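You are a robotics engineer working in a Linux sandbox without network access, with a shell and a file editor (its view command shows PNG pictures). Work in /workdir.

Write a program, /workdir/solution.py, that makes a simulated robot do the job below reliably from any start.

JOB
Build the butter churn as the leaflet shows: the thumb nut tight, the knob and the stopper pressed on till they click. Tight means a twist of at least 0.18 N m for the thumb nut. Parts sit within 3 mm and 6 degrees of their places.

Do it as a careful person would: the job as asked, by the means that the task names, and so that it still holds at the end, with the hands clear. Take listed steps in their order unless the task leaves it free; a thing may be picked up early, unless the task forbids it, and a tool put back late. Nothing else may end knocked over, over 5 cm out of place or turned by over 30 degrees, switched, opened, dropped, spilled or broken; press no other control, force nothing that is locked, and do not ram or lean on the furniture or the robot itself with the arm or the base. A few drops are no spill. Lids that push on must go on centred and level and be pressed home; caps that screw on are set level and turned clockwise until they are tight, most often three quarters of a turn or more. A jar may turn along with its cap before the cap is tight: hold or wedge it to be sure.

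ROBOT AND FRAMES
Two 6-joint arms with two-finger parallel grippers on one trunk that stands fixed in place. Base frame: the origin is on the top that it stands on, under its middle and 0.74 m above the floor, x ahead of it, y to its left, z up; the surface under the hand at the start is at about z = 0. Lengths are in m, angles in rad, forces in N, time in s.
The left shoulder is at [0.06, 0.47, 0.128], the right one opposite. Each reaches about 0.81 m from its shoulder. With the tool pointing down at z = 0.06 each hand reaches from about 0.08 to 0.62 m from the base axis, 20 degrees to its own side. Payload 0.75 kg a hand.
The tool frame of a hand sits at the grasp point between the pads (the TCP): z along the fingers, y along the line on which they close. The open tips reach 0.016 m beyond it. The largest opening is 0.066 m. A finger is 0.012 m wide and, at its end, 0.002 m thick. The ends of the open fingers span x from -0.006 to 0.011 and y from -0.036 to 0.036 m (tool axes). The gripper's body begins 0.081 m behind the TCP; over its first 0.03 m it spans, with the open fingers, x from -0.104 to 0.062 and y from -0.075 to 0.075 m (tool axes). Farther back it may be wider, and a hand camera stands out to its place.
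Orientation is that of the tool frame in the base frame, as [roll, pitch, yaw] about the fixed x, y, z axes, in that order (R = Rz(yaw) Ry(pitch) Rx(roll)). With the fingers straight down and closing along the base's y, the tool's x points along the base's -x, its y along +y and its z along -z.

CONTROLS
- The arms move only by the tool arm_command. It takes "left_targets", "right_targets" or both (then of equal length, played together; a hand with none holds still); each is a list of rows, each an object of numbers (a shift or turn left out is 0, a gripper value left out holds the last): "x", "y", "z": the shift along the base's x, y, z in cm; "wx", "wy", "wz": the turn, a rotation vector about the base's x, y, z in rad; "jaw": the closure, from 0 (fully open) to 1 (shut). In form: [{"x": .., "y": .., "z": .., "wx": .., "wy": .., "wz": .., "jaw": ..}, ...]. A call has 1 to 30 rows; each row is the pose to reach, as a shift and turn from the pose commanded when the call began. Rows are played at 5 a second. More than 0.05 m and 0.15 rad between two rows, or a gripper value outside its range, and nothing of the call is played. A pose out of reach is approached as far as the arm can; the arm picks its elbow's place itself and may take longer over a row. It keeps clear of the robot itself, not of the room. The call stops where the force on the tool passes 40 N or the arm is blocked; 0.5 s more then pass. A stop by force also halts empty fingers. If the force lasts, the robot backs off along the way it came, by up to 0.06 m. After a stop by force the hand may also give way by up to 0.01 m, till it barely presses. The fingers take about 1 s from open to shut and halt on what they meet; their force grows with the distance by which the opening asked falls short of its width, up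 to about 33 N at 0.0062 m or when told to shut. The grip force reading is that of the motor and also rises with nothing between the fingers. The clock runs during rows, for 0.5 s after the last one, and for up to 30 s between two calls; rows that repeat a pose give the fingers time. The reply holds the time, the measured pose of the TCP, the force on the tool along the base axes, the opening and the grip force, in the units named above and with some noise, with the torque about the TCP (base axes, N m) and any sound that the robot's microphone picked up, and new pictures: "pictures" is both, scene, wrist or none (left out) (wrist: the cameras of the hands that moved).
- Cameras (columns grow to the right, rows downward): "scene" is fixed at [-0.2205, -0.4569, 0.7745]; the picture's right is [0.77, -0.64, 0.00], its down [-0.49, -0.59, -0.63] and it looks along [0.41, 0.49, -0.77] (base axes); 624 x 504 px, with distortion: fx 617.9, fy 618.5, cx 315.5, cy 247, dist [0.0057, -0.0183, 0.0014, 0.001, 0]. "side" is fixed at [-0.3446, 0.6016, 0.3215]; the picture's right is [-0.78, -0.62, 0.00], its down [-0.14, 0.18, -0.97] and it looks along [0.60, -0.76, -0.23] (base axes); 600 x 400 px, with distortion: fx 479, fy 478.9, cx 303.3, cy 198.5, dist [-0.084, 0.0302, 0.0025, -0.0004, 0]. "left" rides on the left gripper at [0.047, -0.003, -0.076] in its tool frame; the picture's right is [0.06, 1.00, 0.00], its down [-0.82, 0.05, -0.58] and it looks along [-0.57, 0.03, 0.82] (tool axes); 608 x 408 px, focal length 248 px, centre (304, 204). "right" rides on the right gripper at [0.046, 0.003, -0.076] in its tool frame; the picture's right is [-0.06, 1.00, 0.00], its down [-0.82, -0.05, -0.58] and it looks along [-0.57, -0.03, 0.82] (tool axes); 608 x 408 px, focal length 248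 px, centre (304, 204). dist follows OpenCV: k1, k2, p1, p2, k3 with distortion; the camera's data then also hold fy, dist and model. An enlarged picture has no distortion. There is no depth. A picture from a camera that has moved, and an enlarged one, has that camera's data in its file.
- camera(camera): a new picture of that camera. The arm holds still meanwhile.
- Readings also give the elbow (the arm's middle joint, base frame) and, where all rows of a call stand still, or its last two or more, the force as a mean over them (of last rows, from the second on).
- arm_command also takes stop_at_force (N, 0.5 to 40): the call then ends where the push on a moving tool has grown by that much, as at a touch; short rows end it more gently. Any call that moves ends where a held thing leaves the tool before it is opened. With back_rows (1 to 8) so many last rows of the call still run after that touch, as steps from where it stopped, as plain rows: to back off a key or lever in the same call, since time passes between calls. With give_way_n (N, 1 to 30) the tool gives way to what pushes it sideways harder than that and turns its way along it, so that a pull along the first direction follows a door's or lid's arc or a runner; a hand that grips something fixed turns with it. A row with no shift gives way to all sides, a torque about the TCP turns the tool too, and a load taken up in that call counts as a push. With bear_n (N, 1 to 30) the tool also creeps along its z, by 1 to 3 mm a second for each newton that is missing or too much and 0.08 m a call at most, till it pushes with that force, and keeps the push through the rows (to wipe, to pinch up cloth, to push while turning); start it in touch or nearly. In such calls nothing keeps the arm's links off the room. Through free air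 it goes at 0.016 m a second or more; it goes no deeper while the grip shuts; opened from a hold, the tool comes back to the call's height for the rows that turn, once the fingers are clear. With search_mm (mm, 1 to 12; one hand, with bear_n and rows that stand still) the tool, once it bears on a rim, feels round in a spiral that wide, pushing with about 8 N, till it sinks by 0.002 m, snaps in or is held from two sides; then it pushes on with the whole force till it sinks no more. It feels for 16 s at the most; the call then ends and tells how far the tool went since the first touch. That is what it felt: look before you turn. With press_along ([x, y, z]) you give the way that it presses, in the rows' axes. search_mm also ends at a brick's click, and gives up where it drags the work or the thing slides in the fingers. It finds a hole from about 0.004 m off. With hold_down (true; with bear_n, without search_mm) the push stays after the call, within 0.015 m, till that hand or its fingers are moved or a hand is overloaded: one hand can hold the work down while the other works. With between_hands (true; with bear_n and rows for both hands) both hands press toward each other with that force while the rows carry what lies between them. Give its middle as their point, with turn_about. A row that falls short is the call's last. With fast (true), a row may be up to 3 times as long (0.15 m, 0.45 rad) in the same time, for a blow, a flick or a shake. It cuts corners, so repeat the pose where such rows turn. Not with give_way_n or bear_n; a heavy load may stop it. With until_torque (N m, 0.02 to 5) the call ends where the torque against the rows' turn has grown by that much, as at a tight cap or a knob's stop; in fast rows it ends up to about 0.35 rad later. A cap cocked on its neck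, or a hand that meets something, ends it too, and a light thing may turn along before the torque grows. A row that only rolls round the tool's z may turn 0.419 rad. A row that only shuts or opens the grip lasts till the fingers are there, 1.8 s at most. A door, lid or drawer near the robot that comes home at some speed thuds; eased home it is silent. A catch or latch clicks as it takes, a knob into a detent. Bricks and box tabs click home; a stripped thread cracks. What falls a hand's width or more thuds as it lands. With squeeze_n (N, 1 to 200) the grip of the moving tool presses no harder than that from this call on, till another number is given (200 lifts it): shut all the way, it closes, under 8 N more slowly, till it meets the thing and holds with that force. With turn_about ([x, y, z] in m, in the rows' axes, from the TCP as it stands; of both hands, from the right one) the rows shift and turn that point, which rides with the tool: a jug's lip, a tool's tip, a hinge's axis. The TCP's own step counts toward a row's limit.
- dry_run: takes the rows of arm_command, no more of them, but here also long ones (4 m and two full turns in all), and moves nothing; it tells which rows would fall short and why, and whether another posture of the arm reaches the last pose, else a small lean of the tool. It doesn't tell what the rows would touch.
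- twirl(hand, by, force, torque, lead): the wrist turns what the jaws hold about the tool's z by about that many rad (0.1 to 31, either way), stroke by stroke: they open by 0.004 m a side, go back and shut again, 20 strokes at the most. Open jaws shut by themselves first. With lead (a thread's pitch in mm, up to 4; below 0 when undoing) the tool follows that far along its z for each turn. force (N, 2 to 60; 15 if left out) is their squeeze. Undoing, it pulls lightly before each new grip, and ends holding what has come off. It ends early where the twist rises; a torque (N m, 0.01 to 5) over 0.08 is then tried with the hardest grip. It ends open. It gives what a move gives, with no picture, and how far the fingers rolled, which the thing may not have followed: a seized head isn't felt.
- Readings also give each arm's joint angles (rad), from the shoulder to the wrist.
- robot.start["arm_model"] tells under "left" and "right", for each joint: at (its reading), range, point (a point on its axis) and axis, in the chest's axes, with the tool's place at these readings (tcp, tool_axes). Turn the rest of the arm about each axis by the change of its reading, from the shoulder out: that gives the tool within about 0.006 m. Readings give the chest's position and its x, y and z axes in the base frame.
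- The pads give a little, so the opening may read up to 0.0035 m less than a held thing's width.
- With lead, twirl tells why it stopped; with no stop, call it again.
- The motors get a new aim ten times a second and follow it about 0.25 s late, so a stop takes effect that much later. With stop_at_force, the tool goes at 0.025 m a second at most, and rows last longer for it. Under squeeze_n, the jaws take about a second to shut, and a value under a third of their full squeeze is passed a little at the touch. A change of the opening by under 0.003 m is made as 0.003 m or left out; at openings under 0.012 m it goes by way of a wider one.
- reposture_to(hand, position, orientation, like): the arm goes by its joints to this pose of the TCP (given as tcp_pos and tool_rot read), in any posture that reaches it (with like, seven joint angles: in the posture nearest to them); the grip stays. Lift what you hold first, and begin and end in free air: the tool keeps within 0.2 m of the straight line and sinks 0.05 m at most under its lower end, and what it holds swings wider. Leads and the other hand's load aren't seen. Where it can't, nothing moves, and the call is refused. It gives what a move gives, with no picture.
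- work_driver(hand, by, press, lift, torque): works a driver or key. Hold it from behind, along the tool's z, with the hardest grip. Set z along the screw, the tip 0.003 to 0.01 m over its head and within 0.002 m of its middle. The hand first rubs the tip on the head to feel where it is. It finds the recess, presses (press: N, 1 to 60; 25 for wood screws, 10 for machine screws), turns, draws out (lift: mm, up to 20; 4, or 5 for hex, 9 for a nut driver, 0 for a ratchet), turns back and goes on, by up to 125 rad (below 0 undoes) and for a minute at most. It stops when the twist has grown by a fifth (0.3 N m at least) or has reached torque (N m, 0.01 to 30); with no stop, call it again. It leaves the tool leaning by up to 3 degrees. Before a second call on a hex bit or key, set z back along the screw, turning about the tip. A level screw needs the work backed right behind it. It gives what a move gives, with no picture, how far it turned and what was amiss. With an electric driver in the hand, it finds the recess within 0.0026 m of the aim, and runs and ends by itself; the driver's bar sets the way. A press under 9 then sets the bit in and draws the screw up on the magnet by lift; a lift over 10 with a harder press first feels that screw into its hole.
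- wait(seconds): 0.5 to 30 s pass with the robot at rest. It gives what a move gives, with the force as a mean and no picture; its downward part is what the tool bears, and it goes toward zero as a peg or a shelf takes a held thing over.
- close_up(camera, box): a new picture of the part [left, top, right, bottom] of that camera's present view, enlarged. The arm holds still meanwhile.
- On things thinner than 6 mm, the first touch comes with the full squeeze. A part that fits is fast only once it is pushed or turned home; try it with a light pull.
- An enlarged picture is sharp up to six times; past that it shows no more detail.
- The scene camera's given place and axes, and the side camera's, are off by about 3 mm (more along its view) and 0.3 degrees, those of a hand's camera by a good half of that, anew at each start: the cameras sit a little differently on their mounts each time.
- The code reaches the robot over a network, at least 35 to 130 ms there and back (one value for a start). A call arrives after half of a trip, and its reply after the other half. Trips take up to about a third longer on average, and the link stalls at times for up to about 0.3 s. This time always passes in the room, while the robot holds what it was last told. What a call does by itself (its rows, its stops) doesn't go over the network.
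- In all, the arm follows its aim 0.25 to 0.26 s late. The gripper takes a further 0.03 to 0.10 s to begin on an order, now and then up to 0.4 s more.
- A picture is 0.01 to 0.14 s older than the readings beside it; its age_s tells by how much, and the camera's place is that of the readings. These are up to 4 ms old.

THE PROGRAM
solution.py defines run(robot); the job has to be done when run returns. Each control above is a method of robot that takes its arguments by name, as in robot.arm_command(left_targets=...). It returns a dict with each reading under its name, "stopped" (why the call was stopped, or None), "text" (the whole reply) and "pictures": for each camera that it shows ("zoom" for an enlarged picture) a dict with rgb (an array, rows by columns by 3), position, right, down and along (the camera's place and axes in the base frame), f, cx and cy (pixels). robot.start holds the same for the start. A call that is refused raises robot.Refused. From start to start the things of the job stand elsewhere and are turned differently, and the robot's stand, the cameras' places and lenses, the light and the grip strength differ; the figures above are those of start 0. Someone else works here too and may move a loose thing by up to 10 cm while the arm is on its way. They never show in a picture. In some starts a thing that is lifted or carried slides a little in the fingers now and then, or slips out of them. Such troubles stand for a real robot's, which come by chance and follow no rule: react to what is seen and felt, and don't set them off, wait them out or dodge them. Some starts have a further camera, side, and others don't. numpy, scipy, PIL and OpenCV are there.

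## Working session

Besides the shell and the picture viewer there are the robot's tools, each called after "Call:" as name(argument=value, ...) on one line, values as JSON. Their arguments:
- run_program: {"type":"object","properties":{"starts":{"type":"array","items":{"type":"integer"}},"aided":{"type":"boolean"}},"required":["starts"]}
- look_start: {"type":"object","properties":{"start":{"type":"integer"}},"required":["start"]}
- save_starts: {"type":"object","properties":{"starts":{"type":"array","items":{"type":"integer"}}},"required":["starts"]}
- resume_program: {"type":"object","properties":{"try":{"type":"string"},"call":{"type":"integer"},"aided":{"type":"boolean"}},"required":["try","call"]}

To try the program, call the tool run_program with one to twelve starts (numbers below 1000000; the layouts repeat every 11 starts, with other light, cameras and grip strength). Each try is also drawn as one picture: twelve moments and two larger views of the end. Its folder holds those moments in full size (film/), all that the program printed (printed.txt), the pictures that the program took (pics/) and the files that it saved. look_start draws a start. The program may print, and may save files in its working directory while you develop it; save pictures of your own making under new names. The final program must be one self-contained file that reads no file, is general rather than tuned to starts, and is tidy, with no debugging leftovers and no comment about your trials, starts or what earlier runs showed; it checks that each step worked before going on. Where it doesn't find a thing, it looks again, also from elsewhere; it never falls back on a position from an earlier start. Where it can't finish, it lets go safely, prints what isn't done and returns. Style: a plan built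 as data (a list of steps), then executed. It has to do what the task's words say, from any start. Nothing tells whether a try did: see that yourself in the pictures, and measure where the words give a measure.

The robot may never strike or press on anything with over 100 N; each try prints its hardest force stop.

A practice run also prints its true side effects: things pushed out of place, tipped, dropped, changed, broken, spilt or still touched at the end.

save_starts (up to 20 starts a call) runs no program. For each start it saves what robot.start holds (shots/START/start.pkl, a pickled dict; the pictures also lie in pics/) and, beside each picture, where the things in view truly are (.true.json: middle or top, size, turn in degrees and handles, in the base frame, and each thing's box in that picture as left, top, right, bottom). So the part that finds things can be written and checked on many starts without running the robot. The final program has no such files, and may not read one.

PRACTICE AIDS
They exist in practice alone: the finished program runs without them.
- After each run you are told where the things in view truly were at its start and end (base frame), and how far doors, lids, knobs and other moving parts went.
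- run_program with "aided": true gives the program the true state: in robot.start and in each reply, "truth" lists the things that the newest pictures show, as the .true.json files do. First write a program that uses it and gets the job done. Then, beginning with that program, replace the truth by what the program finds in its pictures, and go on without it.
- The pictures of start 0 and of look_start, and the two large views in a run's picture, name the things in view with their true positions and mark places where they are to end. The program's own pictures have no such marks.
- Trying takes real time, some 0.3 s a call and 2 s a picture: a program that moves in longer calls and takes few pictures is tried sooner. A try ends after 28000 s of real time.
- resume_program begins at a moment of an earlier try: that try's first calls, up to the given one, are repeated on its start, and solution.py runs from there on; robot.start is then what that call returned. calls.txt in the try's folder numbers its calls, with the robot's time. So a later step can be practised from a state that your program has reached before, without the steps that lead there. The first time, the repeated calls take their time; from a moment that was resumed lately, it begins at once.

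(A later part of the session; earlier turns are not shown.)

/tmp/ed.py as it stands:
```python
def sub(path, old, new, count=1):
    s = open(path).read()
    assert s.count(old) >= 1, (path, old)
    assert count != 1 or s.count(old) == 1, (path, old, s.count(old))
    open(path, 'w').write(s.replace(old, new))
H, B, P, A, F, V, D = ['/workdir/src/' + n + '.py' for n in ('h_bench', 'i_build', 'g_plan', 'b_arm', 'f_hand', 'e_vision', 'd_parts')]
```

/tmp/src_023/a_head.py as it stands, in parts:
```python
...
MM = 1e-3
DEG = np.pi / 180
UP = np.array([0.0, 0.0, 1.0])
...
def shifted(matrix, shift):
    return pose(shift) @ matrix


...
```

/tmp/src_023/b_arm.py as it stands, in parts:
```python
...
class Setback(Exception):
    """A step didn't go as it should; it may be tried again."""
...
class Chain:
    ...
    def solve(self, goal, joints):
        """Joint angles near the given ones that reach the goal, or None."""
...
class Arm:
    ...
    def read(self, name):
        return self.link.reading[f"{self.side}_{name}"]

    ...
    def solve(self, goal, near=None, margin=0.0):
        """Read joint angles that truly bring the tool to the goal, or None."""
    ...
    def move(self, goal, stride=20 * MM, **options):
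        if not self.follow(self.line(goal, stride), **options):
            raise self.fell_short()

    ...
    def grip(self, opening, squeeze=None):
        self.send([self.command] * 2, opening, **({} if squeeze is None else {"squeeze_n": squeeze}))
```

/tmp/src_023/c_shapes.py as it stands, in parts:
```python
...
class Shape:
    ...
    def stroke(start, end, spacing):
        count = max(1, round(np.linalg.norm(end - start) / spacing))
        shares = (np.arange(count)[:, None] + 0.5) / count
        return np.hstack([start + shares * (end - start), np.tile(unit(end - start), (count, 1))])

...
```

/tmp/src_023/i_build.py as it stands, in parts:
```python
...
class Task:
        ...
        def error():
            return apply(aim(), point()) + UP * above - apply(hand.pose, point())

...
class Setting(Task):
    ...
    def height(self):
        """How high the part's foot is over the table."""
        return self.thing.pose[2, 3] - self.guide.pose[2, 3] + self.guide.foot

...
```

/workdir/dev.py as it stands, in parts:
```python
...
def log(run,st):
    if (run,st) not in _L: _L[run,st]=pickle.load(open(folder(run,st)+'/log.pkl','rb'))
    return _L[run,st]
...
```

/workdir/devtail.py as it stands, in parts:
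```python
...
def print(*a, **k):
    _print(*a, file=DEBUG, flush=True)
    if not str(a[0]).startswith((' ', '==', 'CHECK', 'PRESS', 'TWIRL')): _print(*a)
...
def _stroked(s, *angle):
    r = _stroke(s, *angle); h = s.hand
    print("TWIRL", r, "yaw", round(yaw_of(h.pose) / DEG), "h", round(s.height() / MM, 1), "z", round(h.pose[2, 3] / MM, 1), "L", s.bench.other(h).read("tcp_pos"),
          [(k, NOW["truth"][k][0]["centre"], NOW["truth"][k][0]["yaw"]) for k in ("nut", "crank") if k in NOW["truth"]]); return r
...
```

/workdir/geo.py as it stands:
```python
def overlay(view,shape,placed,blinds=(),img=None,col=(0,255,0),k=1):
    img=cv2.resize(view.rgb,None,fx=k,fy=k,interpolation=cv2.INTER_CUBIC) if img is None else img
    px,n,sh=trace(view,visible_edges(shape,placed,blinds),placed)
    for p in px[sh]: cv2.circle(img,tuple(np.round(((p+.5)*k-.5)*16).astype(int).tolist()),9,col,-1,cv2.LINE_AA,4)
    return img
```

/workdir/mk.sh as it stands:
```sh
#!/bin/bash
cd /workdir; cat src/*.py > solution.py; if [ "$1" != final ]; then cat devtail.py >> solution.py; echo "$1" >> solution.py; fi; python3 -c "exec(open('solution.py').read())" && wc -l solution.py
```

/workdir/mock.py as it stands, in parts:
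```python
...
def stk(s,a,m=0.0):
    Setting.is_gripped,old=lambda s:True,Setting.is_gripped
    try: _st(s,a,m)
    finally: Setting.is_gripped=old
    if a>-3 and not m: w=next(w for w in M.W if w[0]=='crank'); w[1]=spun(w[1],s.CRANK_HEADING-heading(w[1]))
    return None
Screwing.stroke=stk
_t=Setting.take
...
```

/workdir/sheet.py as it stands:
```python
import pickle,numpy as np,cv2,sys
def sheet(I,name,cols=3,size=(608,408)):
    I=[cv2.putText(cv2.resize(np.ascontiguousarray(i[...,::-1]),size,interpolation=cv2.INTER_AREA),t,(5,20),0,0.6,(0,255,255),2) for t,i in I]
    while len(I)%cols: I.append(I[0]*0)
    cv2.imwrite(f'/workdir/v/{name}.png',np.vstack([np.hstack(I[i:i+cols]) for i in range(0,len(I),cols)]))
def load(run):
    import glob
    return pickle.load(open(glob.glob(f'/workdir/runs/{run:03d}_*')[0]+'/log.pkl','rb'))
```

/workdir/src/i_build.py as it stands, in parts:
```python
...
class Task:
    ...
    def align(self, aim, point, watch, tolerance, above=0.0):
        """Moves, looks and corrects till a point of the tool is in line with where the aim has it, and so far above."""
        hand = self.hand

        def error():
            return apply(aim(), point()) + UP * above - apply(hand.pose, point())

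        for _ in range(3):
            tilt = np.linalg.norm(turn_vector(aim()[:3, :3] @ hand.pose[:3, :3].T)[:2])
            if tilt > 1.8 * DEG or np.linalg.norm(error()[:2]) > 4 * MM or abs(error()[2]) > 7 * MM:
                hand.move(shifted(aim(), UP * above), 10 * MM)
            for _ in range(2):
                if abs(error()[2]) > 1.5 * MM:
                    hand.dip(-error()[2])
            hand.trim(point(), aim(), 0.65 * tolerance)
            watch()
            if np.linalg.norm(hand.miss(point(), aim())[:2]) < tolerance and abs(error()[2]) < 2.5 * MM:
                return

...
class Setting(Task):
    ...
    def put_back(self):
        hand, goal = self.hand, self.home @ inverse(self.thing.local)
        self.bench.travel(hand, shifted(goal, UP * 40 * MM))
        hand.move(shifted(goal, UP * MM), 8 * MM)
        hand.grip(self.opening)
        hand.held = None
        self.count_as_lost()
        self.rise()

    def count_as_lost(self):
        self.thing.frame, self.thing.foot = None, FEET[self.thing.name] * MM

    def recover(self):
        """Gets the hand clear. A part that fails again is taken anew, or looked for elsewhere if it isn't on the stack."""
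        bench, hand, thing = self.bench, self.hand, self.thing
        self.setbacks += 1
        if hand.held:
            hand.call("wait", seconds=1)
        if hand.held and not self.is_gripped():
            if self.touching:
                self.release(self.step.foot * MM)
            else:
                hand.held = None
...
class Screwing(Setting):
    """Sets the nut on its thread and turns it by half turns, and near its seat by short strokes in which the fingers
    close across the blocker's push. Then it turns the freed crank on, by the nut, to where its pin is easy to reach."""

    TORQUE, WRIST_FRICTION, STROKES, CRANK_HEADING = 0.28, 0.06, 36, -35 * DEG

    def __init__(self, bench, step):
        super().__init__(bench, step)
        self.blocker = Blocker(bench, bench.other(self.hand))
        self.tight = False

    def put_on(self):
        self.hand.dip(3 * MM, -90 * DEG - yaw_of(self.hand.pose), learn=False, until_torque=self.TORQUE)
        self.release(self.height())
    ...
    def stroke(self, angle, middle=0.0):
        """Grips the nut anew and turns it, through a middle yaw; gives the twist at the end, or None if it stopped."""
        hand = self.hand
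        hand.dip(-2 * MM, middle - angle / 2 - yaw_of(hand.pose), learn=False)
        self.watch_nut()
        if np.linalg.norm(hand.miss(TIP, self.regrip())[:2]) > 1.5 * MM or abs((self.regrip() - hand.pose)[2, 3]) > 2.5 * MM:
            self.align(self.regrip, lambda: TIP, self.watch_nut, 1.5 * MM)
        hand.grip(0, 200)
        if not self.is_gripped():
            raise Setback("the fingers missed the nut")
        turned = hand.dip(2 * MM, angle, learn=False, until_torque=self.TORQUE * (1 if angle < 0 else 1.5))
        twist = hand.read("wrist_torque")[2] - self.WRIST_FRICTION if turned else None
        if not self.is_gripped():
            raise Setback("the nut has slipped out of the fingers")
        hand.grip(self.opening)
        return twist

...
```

```bash
cd /workdir && cat > tq4.py <<'EOF'
exec(open('dev.py').read())
import re
for run in map(int,sys.argv[1:]):
  for d in sorted(glob.glob(f'runs/{run:03d}_start*')):
    st=int(d.split('start')[1]); L=[e for e in log(run,st)['log'] if e['step']=='nut']
    last=None; out=[]; tot=0
    for i,e in enumerate(L):
        r=e['r']; kw=e['kw']
        T={t['name']:t for t in r.get('truth',[])} if e['name'] in('camera','close_up') else {}
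        if 'thumb nut' in T and 'red crank' in T: last=T
        if e['name']=='arm_command' and 'until_torque' in kw and last and len(kw['right_targets'])<16 and r['left_tcp_pos'][1]<.06:
            nxt=next((U for f in L[i+1:] if f['name'] in('camera','close_up') for U in [{t['name']:t for t in f['r'].get('truth',[])}] if 'thumb nut' in U and 'red crank' in U),None)
            if not nxt: continue
            dp=np.round((np.array(nxt['thumb nut']['centre'])-last['thumb nut']['centre'])[:2]*1e3).astype(int)
            dn=(nxt['thumb nut']['yaw']-last['thumb nut']['yaw']-60)%360-300; dc=(nxt['red crank']['yaw']-last['red crank']['yaw']+180)%360-180
            s=r.get('stopped') or ''; rel=(nxt['thumb nut']['yaw']-nxt['red crank']['yaw'])%360
            out.append(f"{'T' if 'torque' in s else 'X' if s else ''}{dn-dc:.0f}@{rel:.0f} t{r['right_wrist_torque'][2]:.2f} y{dp[1]} w{r['right_grip_width']*1e3:.1f}")
            gf=r['right_grip_force']
    print(st,gf,' | '.join(out[:7]))
EOF
python3 tq4.py 23
```

```text
500 33.1 -69@341 t0.05 y1 w28.2 | -66@276 t0.09 y2 w28.2 | -55@221 t0.21 y0 w28.2 | -53@168 t0.35 y0 w28.2
501 33.3 -69@66 t0.05 y1 w28.1 | -67@0 t0.14 y1 w28.3 | -52@308 t0.26 y1 w28.1 | -50@257 t0.41 y-1 w28.3
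502 33.1 -69@68 t0.04 y2 w28.2 | -66@2 t0.12 y0 w28.2 | -55@307 t0.19 y1 w28.2 | -50@256 t0.36 y1 w28.4
503 31.2 -60@71 t0.03 y1 w28.2 | -70@1 t0.07 y0 w29.0 | -66@296 t0.22 y1 w29.0 | -47@248 t0.20 y2 w29.2 | T-2@246 t-0.04 y1 w28.3 | X0@246 t-0.02 y18 w0.0 | T-1@245 t-0.02 y1 w28.3
504 32.9 -68@67 t0.06 y2 w28.2 | -64@3 t0.12 y1 w28.4 | -53@309 t0.23 y1 w28.3 | -51@257 t0.34 y-1 w28.3 | T-14@242 t-0.01 y4 w28.7 | T-9@233 t-0.01 y11 w24.1
505 33.0 -70@64 t0.07 y2 w28.2 | -67@357 t0.08 y1 w28.2 | -52@305 t0.20 y0 w28.2 | -53@252 t0.36 y1 w28.2
506 27.2 -70@71 t0.03 y2 w28.4 | -68@3 t0.14 y0 w28.4 | -55@308 t0.26 y2 w28.4 | -49@260 t0.35 y1 w28.4
507 33.2 -70@65 t0.07 y3 w28.1 | -64@1 t0.08 y0 w28.1 | -56@305 t0.17 y1 w28.1 | -53@252 t0.42 y0 w28.1
508 32.7 -70@68 t0.04 y2 w28.2 | -69@359 t0.11 y1 w28.3 | -54@305 t0.21 y0 w28.2 | -52@253 t0.40 y0 w28.3
509 33.0 -68@339 t0.04 y1 w28.2 | -66@273 t0.10 y1 w28.3 | -65@207 t0.16 y0 w29.0 | -63@144 t0.39 y0 w28.6
510 33.2 -68@59 t0.09 y2 w28.4 | -69@3 t0.09 y2 w28.1 | -71@292 t0.10 y1 w28.9 | -68@224 t0.21 y0 w28.6 | -62@162 t0.35 y0 w28.4
511 33.5 -69@67 t0.03 y2 w28.3 | -68@359 t0.06 y2 w28.3 | -68@291 t0.20 y0 w29.0 | -62@229 t0.33 y-1 w29.0 | -35@193 t0.40 y2 w27.8
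```

```bash
cd /workdir && python3 - <<'EOF'
exec(open('/tmp/ed.py').read())
sub(B,'''    TORQUE, WRIST_FRICTION, STROKES, CRANK_HEADING = 0.28, 0.06, 36, -35 * DEG
''','''    TORQUE, WRIST_FRICTION, STIFFNESS, WINDUP = 0.28, 0.05, 0.17, 16 * DEG
    STROKES, CRANK_HEADING = 36, -35 * DEG
''')
sub(B,'''        self.tight = False

    def put_on''','''        self.tight, self.twist = False, 0.0

    def put_on''')
sub(B,'''through a middle yaw; gives the twist at the end, or None if it stopped."""''','''through a middle yaw, and notes the twist that it bears at the end."""''')
sub(B,'''        twist = hand.read("wrist_torque")[2] - self.WRIST_FRICTION if turned else None
''','''        self.twist = hand.read("wrist_torque")[2] - self.WRIST_FRICTION if turned else self.TORQUE
''')
sub(B,'''        hand.grip(self.opening)
        return twist

    def tighten(self):
        """The nut is tight when, down on the washer, it bears the torque or stops two strokes running."""
        stops = 0
        for _ in range(self.STROKES):
            gap = self.height() - self.step.foot * MM
            twist = self.stroke(-70 * DEG, 90 * DEG) if gap < 2.2 * MM or stops else self.stroke(-np.pi)
            stops = stops + 1 if twist is None else 0
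            if stops > 1 or not stops and twist > self.TORQUE:
                if self.height() < (self.step.foot + 3) * MM:
                    return
                self.stroke(np.pi)
                stops = 0
        raise Setback("the nut doesn't get tight")
''','''        hand.grip(self.opening)

    def tighten(self):
        """Turns the nut till it clearly bears, then on by the angle that the full torque asks. If it bears before
        it is down on the washer, it is eased off again."""
        for _ in range(self.STROKES):
            bearing = self.twist > 0.4 * self.TORQUE
            missing = (self.TORQUE - self.twist) / self.STIFFNESS + self.WINDUP
            if bearing or self.height() < (self.step.foot + 2.2) * MM:
                self.stroke(-np.clip(missing, 26 * DEG, 70 * DEG), 90 * DEG)
            else:
                self.stroke(-np.pi)
            if bearing and self.twist > 0.7 * self.TORQUE:
                if self.height() < (self.step.foot + 3) * MM:
                    return
                self.stroke(np.pi)
        raise Setback("the nut doesn't get tight")
''')
sub(B,'''            if tilt > 1.8 * DEG or np.linalg.norm(error()[:2]) > 4 * MM or abs(error()[2]) > 7 * MM:
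                hand.move(shifted(aim(), UP * above), 10 * MM)
''','''            far_off = tilt > 1.8 * DEG or np.linalg.norm(error()[:2]) > 4 * MM or abs(error()[2]) > 7 * MM
            if far_off and hand.solve(shifted(aim(), UP * above), hand.joints) is not None:
                hand.move(shifted(aim(), UP * above), 10 * MM)
''')
sub('devtail.py','print("TWIRL", r, "yaw"','print("TWIRL", round(s.twist, 2), "yaw"')
sub('mock.py','''    return None
Screwing''','''    s.twist=.3
Screwing''')
EOF
sed -n '/== knob/,$p' runs/023_start504/debug.txt | grep -vE "^    (dip|trim)" | cut -c1-150 | tail -42; echo; sed -n '/== upper dasher/,/survey left/p' runs/023_start510/debug.txt | head -8 | cut -c1-150;  sed -n '/== lower dasher/,/survey left/p' runs/023_start511/debug.txt | head -8| cut -c1-150; sed -n '/== lower dasher/,/survey left/p' runs/022_start402/debug.txt | head -8| cut -c1-150
```

```text
   align tol 1.5 miss [-1.   0.9] above -0.2 rot [ 0.6 -0.4 -0.5]
     #641 held knob s2 0.65/154 d [-0. -0. -0.] err [ 5  6 -2] tilt 2/0.3
     #641 lid s4 0.65/273 d [-0.2  0.  -0. ] err [ 3  5 -2] tilt 0/0.2 yaw 9
     #641 crank s2 0.53/165 d [-0.1  0.3  0.2] err [4 6 0] tilt 1/0.1 yaw 0
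   align tol 0.8 miss [-0.3  0.2] above 3.9 rot [ 0.3 -0.1 -0.1]
    RUB sank 7.8
     #644 held knob s2 0.25/154 NO d [-0.4 -0.  -0.2] err [ 2  7 -4] tilt 30/2.3
     #644 held knob s6 0.39/169 NO d [-1.9  0.3  5.1] err [1 9 1] tilt 30/10.6
     #644 held knob s6 0.36/179 NO d [-2.1  0.4  9.3] err [-1  8  1] tilt 30/6.7
     #644 held knob s6 0.38/209 NO d [-2.8 -0.6  1. ] err [  3   5 -12] tilt 30/19.7
     #644 held knob s6 0.37/207 NO d [-2.9 -0.3  7.8] err [  3   5 -10] tilt 30/22.8
     #644 held knob s6 0.35/243 NO d [-4.  -1.5 -0.2] err [ -4   5 -23] tilt 30/17.4
     #644 held knob s6 0.38/150 NO d [-1.8 -1.1  5. ] err [2 5 1] tilt 30/14.7
     #644 held knob s6 0.39/171 NO d [-1.9  1.8  5.3] err [1 9 2] tilt 30/13.0
     #644 held knob s6 0.35/156 NO d [-3.9  0.5  3.6] err [0 7 0] tilt 30/4.8
     #644 held knob s6 0.49/204 d [-0.8  0.3  2.1] err [ 5  7 -1] tilt 30/27.6
     #644 lid s4 0.67/241 d [ 0.7 -1.8  0.6] err [ 4  5 -2] tilt 0/0.3 yaw 7
     #644 crank s2 0.41/118 d [0.7 0.1 0.1] err [3 7 1] tilt 2/0.1 yaw -2
     #647 held knob s2 0.48/209 d [ 0.2 -0.1  0.3] err [ 5  6 -1] tilt 2/1.0
     #647 lid s4 0.54/193 d [ 0.1 -0.4  0. ] err [ 4  5 -2] tilt 0/0.1 yaw 7
     #647 crank s2 0.53/183 d [ 1.8 -2.4 -0. ] err [6 5 1] tilt 2/0.1 yaw 3
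   align tol 0.8 miss [ 2.8 -0.5] above 6.2 rot [0.9 0.5 0.9]
     #650 held knob s2 0.61/206 d [ 0.1 -0.1  0.2] err [ 6  7 -1] tilt 4/2.9
     #650 lid s4 0.58/205 d [0.1 0.  0.1] err [ 4  5 -1] tilt 0/0.1 yaw 7
     #650 crank s2 0.55/187 d [0.2 0.1 0.2] err [6 5 2] tilt 2/0.2 yaw 3
   align tol 0.8 miss [-0.6  0.7] above 1.2 rot [1.8 2.2 0.7]
     #652 held knob s2 0.61/207 d [ 0. -0.  0.] err [6 7 0] tilt 1/0.5
     #652 lid s4 0.55/193 d [-0.2  0.2  0.2] err [ 4  5 -1] tilt 0/0.2 yaw 7
     #652 crank s2 0.52/188 d [ 0.1 -0.   0.1] err [6 5 2] tilt 2/0.0 yaw 3
   align tol 0.8 miss [-0.3 -0. ] above 3.2 rot [ 0.4  0.2 -0.2]
    RUB sank 3.4
     #655 held knob s2 0.65/205 d [0. 0. 0.] err [5 6 0] tilt 2/2.4
     #655 lid s4 0.55/221 d [-0.  -0.3  0.2] err [ 4  5 -1] tilt 0/0.1 yaw 7
     #655 crank s2 0.53/210 d [ 0.4  1.2 -0. ] err [6 5 2] tilt 1/0.0 yaw 2
   GATE knob/crank passed by 15.1 lat 1.5 in 17 calls
     #658 knob s8 0.61/255 d [-1.  -1.1 -0.3] err [5 6 0] tilt 2/3.4
CHECK knob [-1.  -1.1 -1.9]
   align tol 1.0 miss [-0.   0.3] above 0.9 rot [-0.1  0.1 -0.4]
   #666 SOUND snap
PRESS 10 [0.2453, -0.0876, 0.2016] [3.8, 5.0, 16.4]
   stance [ 0. 18.  0.] place yaw 2
end #670 t 1036.4

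== upper dasher #161 t 208.5 offsets [-0.   0.2 -0.3  1.1  0.8 -1.2]
     #169 upper dasher s20 0.00/0 NO d 
     #169 upper dasher s8 0.06/852 NO d [-5.5  8.5 -0.6] err [-20 -59  -3] tilt 0/0.3 yaw 8
== survey left #169
== lower dasher #80 t 86.0 offsets [ 0.  -0.2 -0.2 -1.7 -2.2 -0.7]
     #88 lower dasher s20 0.10/832 NO d [-15.2  -0.3   0.4] err [27 -4  0] tilt 0/1.1 yaw 18
     #88 lower dasher s8 0.09/813 NO d [-5.  -6.7 -0.7] err [ 38 -11  -1] tilt 0/0.6 yaw -3
== survey left #88
== lower dasher #76 t 94.8 offsets [ 0.  -0.1 -0.1 -0.1 -1.2 -0.5]
     #84 lower dasher s20 0.10/762 NO d [  5.2 -18.   -0.3] err [30  8 -1] tilt 0/1.8 yaw 6
     #84 lower dasher s8 0.09/797 NO d [-8.2 -6.1 -2.1] err [16 20 -3] tilt 0/0.4 yaw -14
== survey left #84
```

```bash
cd /workdir && cat gs.py; python3 gs.py 21 22 23 | cut -c1-260
```

```text
import sys,glob,re,collections
S=collections.defaultdict(list)
for run in sys.argv[1:]:
    for f in sorted(glob.glob(f'runs/{int(run):03d}_start*/debug.txt')):
        rubs=[];dips=[]
        for l in open(f):
            if l.startswith('==') or 'lower to' in l: rubs=[];dips=[]
            m=re.search(r'dip ([\d.]+) -> ([-\d.]+)',l)
            if m and float(m[1])>8: dips.append(float(m[1])-float(m[2]))
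            m=re.search(r'RUB sank (\S+)',l)
            if m: rubs.append(m[1])
            m=re.search(r'GATE (.*) passed by (\S+) (?:lat (\S+) )?in',l)
            if m: S[m[1]].append(f"{float(m[2]):.0f}"+(f"L{m[3]}" if m[3] and float(m[3])>2.5 else '')+('('+','.join(rubs)+')' if rubs else '')); rubs=[];dips=[]
for k,v in S.items(): print(k,len(v),' '.join(v))
shaft/pot 35 9(5.9) 6 7 6 10(7.2) 9(6.0) 6 6 6 7 8 10(6.2) 9 7 9(5.8) 5 7 8 8 8 9 11(7.3) 7 7 9(5.9) 7 6 9 8 8 6 8 9(6.4) 7 8
lower dasher/shaft 35 10(6.8) 8(5.8) 9L2.6(6.0) 4 11L3.6 10(6.9) 8 6 6 7 8 10(7.1) 13L3.3 5L3.3 5 6 10 9(6.4) 9 5 7 10(6.3) 8L2.8 7 6 5 7L3.5 9 14L3.6(0.2,5.6) 6 4 9L3.5 7 12L2.6(8.9) 6
spacer/shaft 35 6 6L8.4 8 7 7 5 4 6L8.7 7L3.2 7 6 6L10.2 7 5 7L3.3 7 8 6 6 9 6 7 9(5.6) 6L12.2 6 10 5 8 8 5L10.0 5 6 6 7L9.1 6L8.9
upper dasher/shaft 34 9(5.1) 9 10L3.4(0.6) 13L3.0(1.1) 5 6 6 6L3.1 9L3.3 4 4 10 11 8 6 6 10(7.7) 7 11 11L3.9(8.0) 11(7.3) 9 5 4 12 7 6 4L2.6 6 5 7L2.6 7 4L2.7 4
lid/shaft 34 5L2.6 6 10L3.3 11 7L3.9 6 10L9.4 9L3.5 10L2.6 4 5L10.6 11 9 5 9 8 5 8L3.1 7 11L2.7 8L11.3 8 8 9 11 6L2.6 6 8L2.9 8 7L3.0 6L3.0 8 9 7L7.1
lid/pot 34 6 6 4L3.7 7(4.2) 7 8(5.4) 7 4 8 9(6.8) 7(2.0,1.3) 8 9L3.9(0.4) 5 6(4.5) 4 9(5.6) 9 8 9 8(4.0) 4 7 9(6.7) 6 9L4.4(4.6) 6 9(5.9) 8 8 8L2.6(4.9) 8(5.2) 10(6.9) 5(8.0)
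bush/shaft 36 9 9 7 4(5.9) 7L4.9 8 9 8 7 6 7 9 9 8 8 6 7 9 7 5 8 7 9 7 6 9 7 8 5 7 5 6 6 8 5 7
bush/lid 34 9 8(9.1) 4(13.6) 8 6 8 5 8 6 9 8 5 7 8 6 8 8 7 7 7 9 7 8 7 7 7 6 6 7 6 6 9 6 7
stopper/lid 33 5 9 9 9 9(7.1) 7 8 9(6.8) 9 9 9 9 6 9 8 9(6.6) 6 7 9 9 9 8 8 9 9 8 9 7 7 9(7.0) 7 9 9(7.0)
crank/shaft 31 8 10 7 4 7 9 8 5 9 8 4L2.8 7 6 9 7 8 6 8 7 7 10 10 6 7 8 8 8 8 7(4.1) 7 5
washer/shaft 31 8 8 8 7 7 7 8 7 8 7 8 7 6 7 8 8 5 8 10 7 8 10 8 8 9 8 6 8 7 6 5
nut/shaft 31 7 7 6 7 7 7 7 7 7 8 7 7 7 7 7 7 7 7 6 7 7 7 7 6 7 7 7 7 8 7 5
knob/crank 31 12 12(1.2,7.7) 12 13 12 10(7.2) 10 12 12 10 10 9 12 12 13(10.1) 14 12 15(10.3) 15(10.5) 13 12 12 12 15(7.8,3.4) 15(9.4) 11 16(9.4) 10 11 15(11.2) 11
```

```bash
cd /workdir && ./mk.sh "" && (python3 mock.py 0 1 2 3 4 5 > /tmp/m1.txt 2>&1 & python3 mock.py 6 7 8 9 10 > /tmp/m2.txt 2>&1; wait; cat /tmp/m1.txt /tmp/m2.txt | cut -c190-) ; rm -rf /tmp/src_024 && cp -r src /tmp/src_024
```

```text
2010 solution.py
-40/0/0>0|knob -0/18/0>1|clock 370 pics 133 cpu 11
 -40/0/0>0|knob 0/18/0>-2|clock 369 pics 133 cpu 11
ob -20/18/0>-5|clock 360 pics 132 cpu 10
0/0>0|knob 0/18/0>5|clock 368 pics 133 cpu 10
b -20/18/0>-3|clock 348 pics 130 cpu 10
knob -20/18/0>-3|clock 354 pics 130 cpu 10
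knob -20/18/0>-6|clock 348 pics 129 cpu 10
-20/18/0>-2|clock 349 pics 130 cpu 11
-40/0/0>0|knob -20/18/0>-3|clock 371 pics 133 cpu 10
nob -20/18/0>-7|clock 360 pics 131 cpu 10
t -40/0/0>0|knob -40/18/0>4|clock 368 pics 133 cpu 10
```

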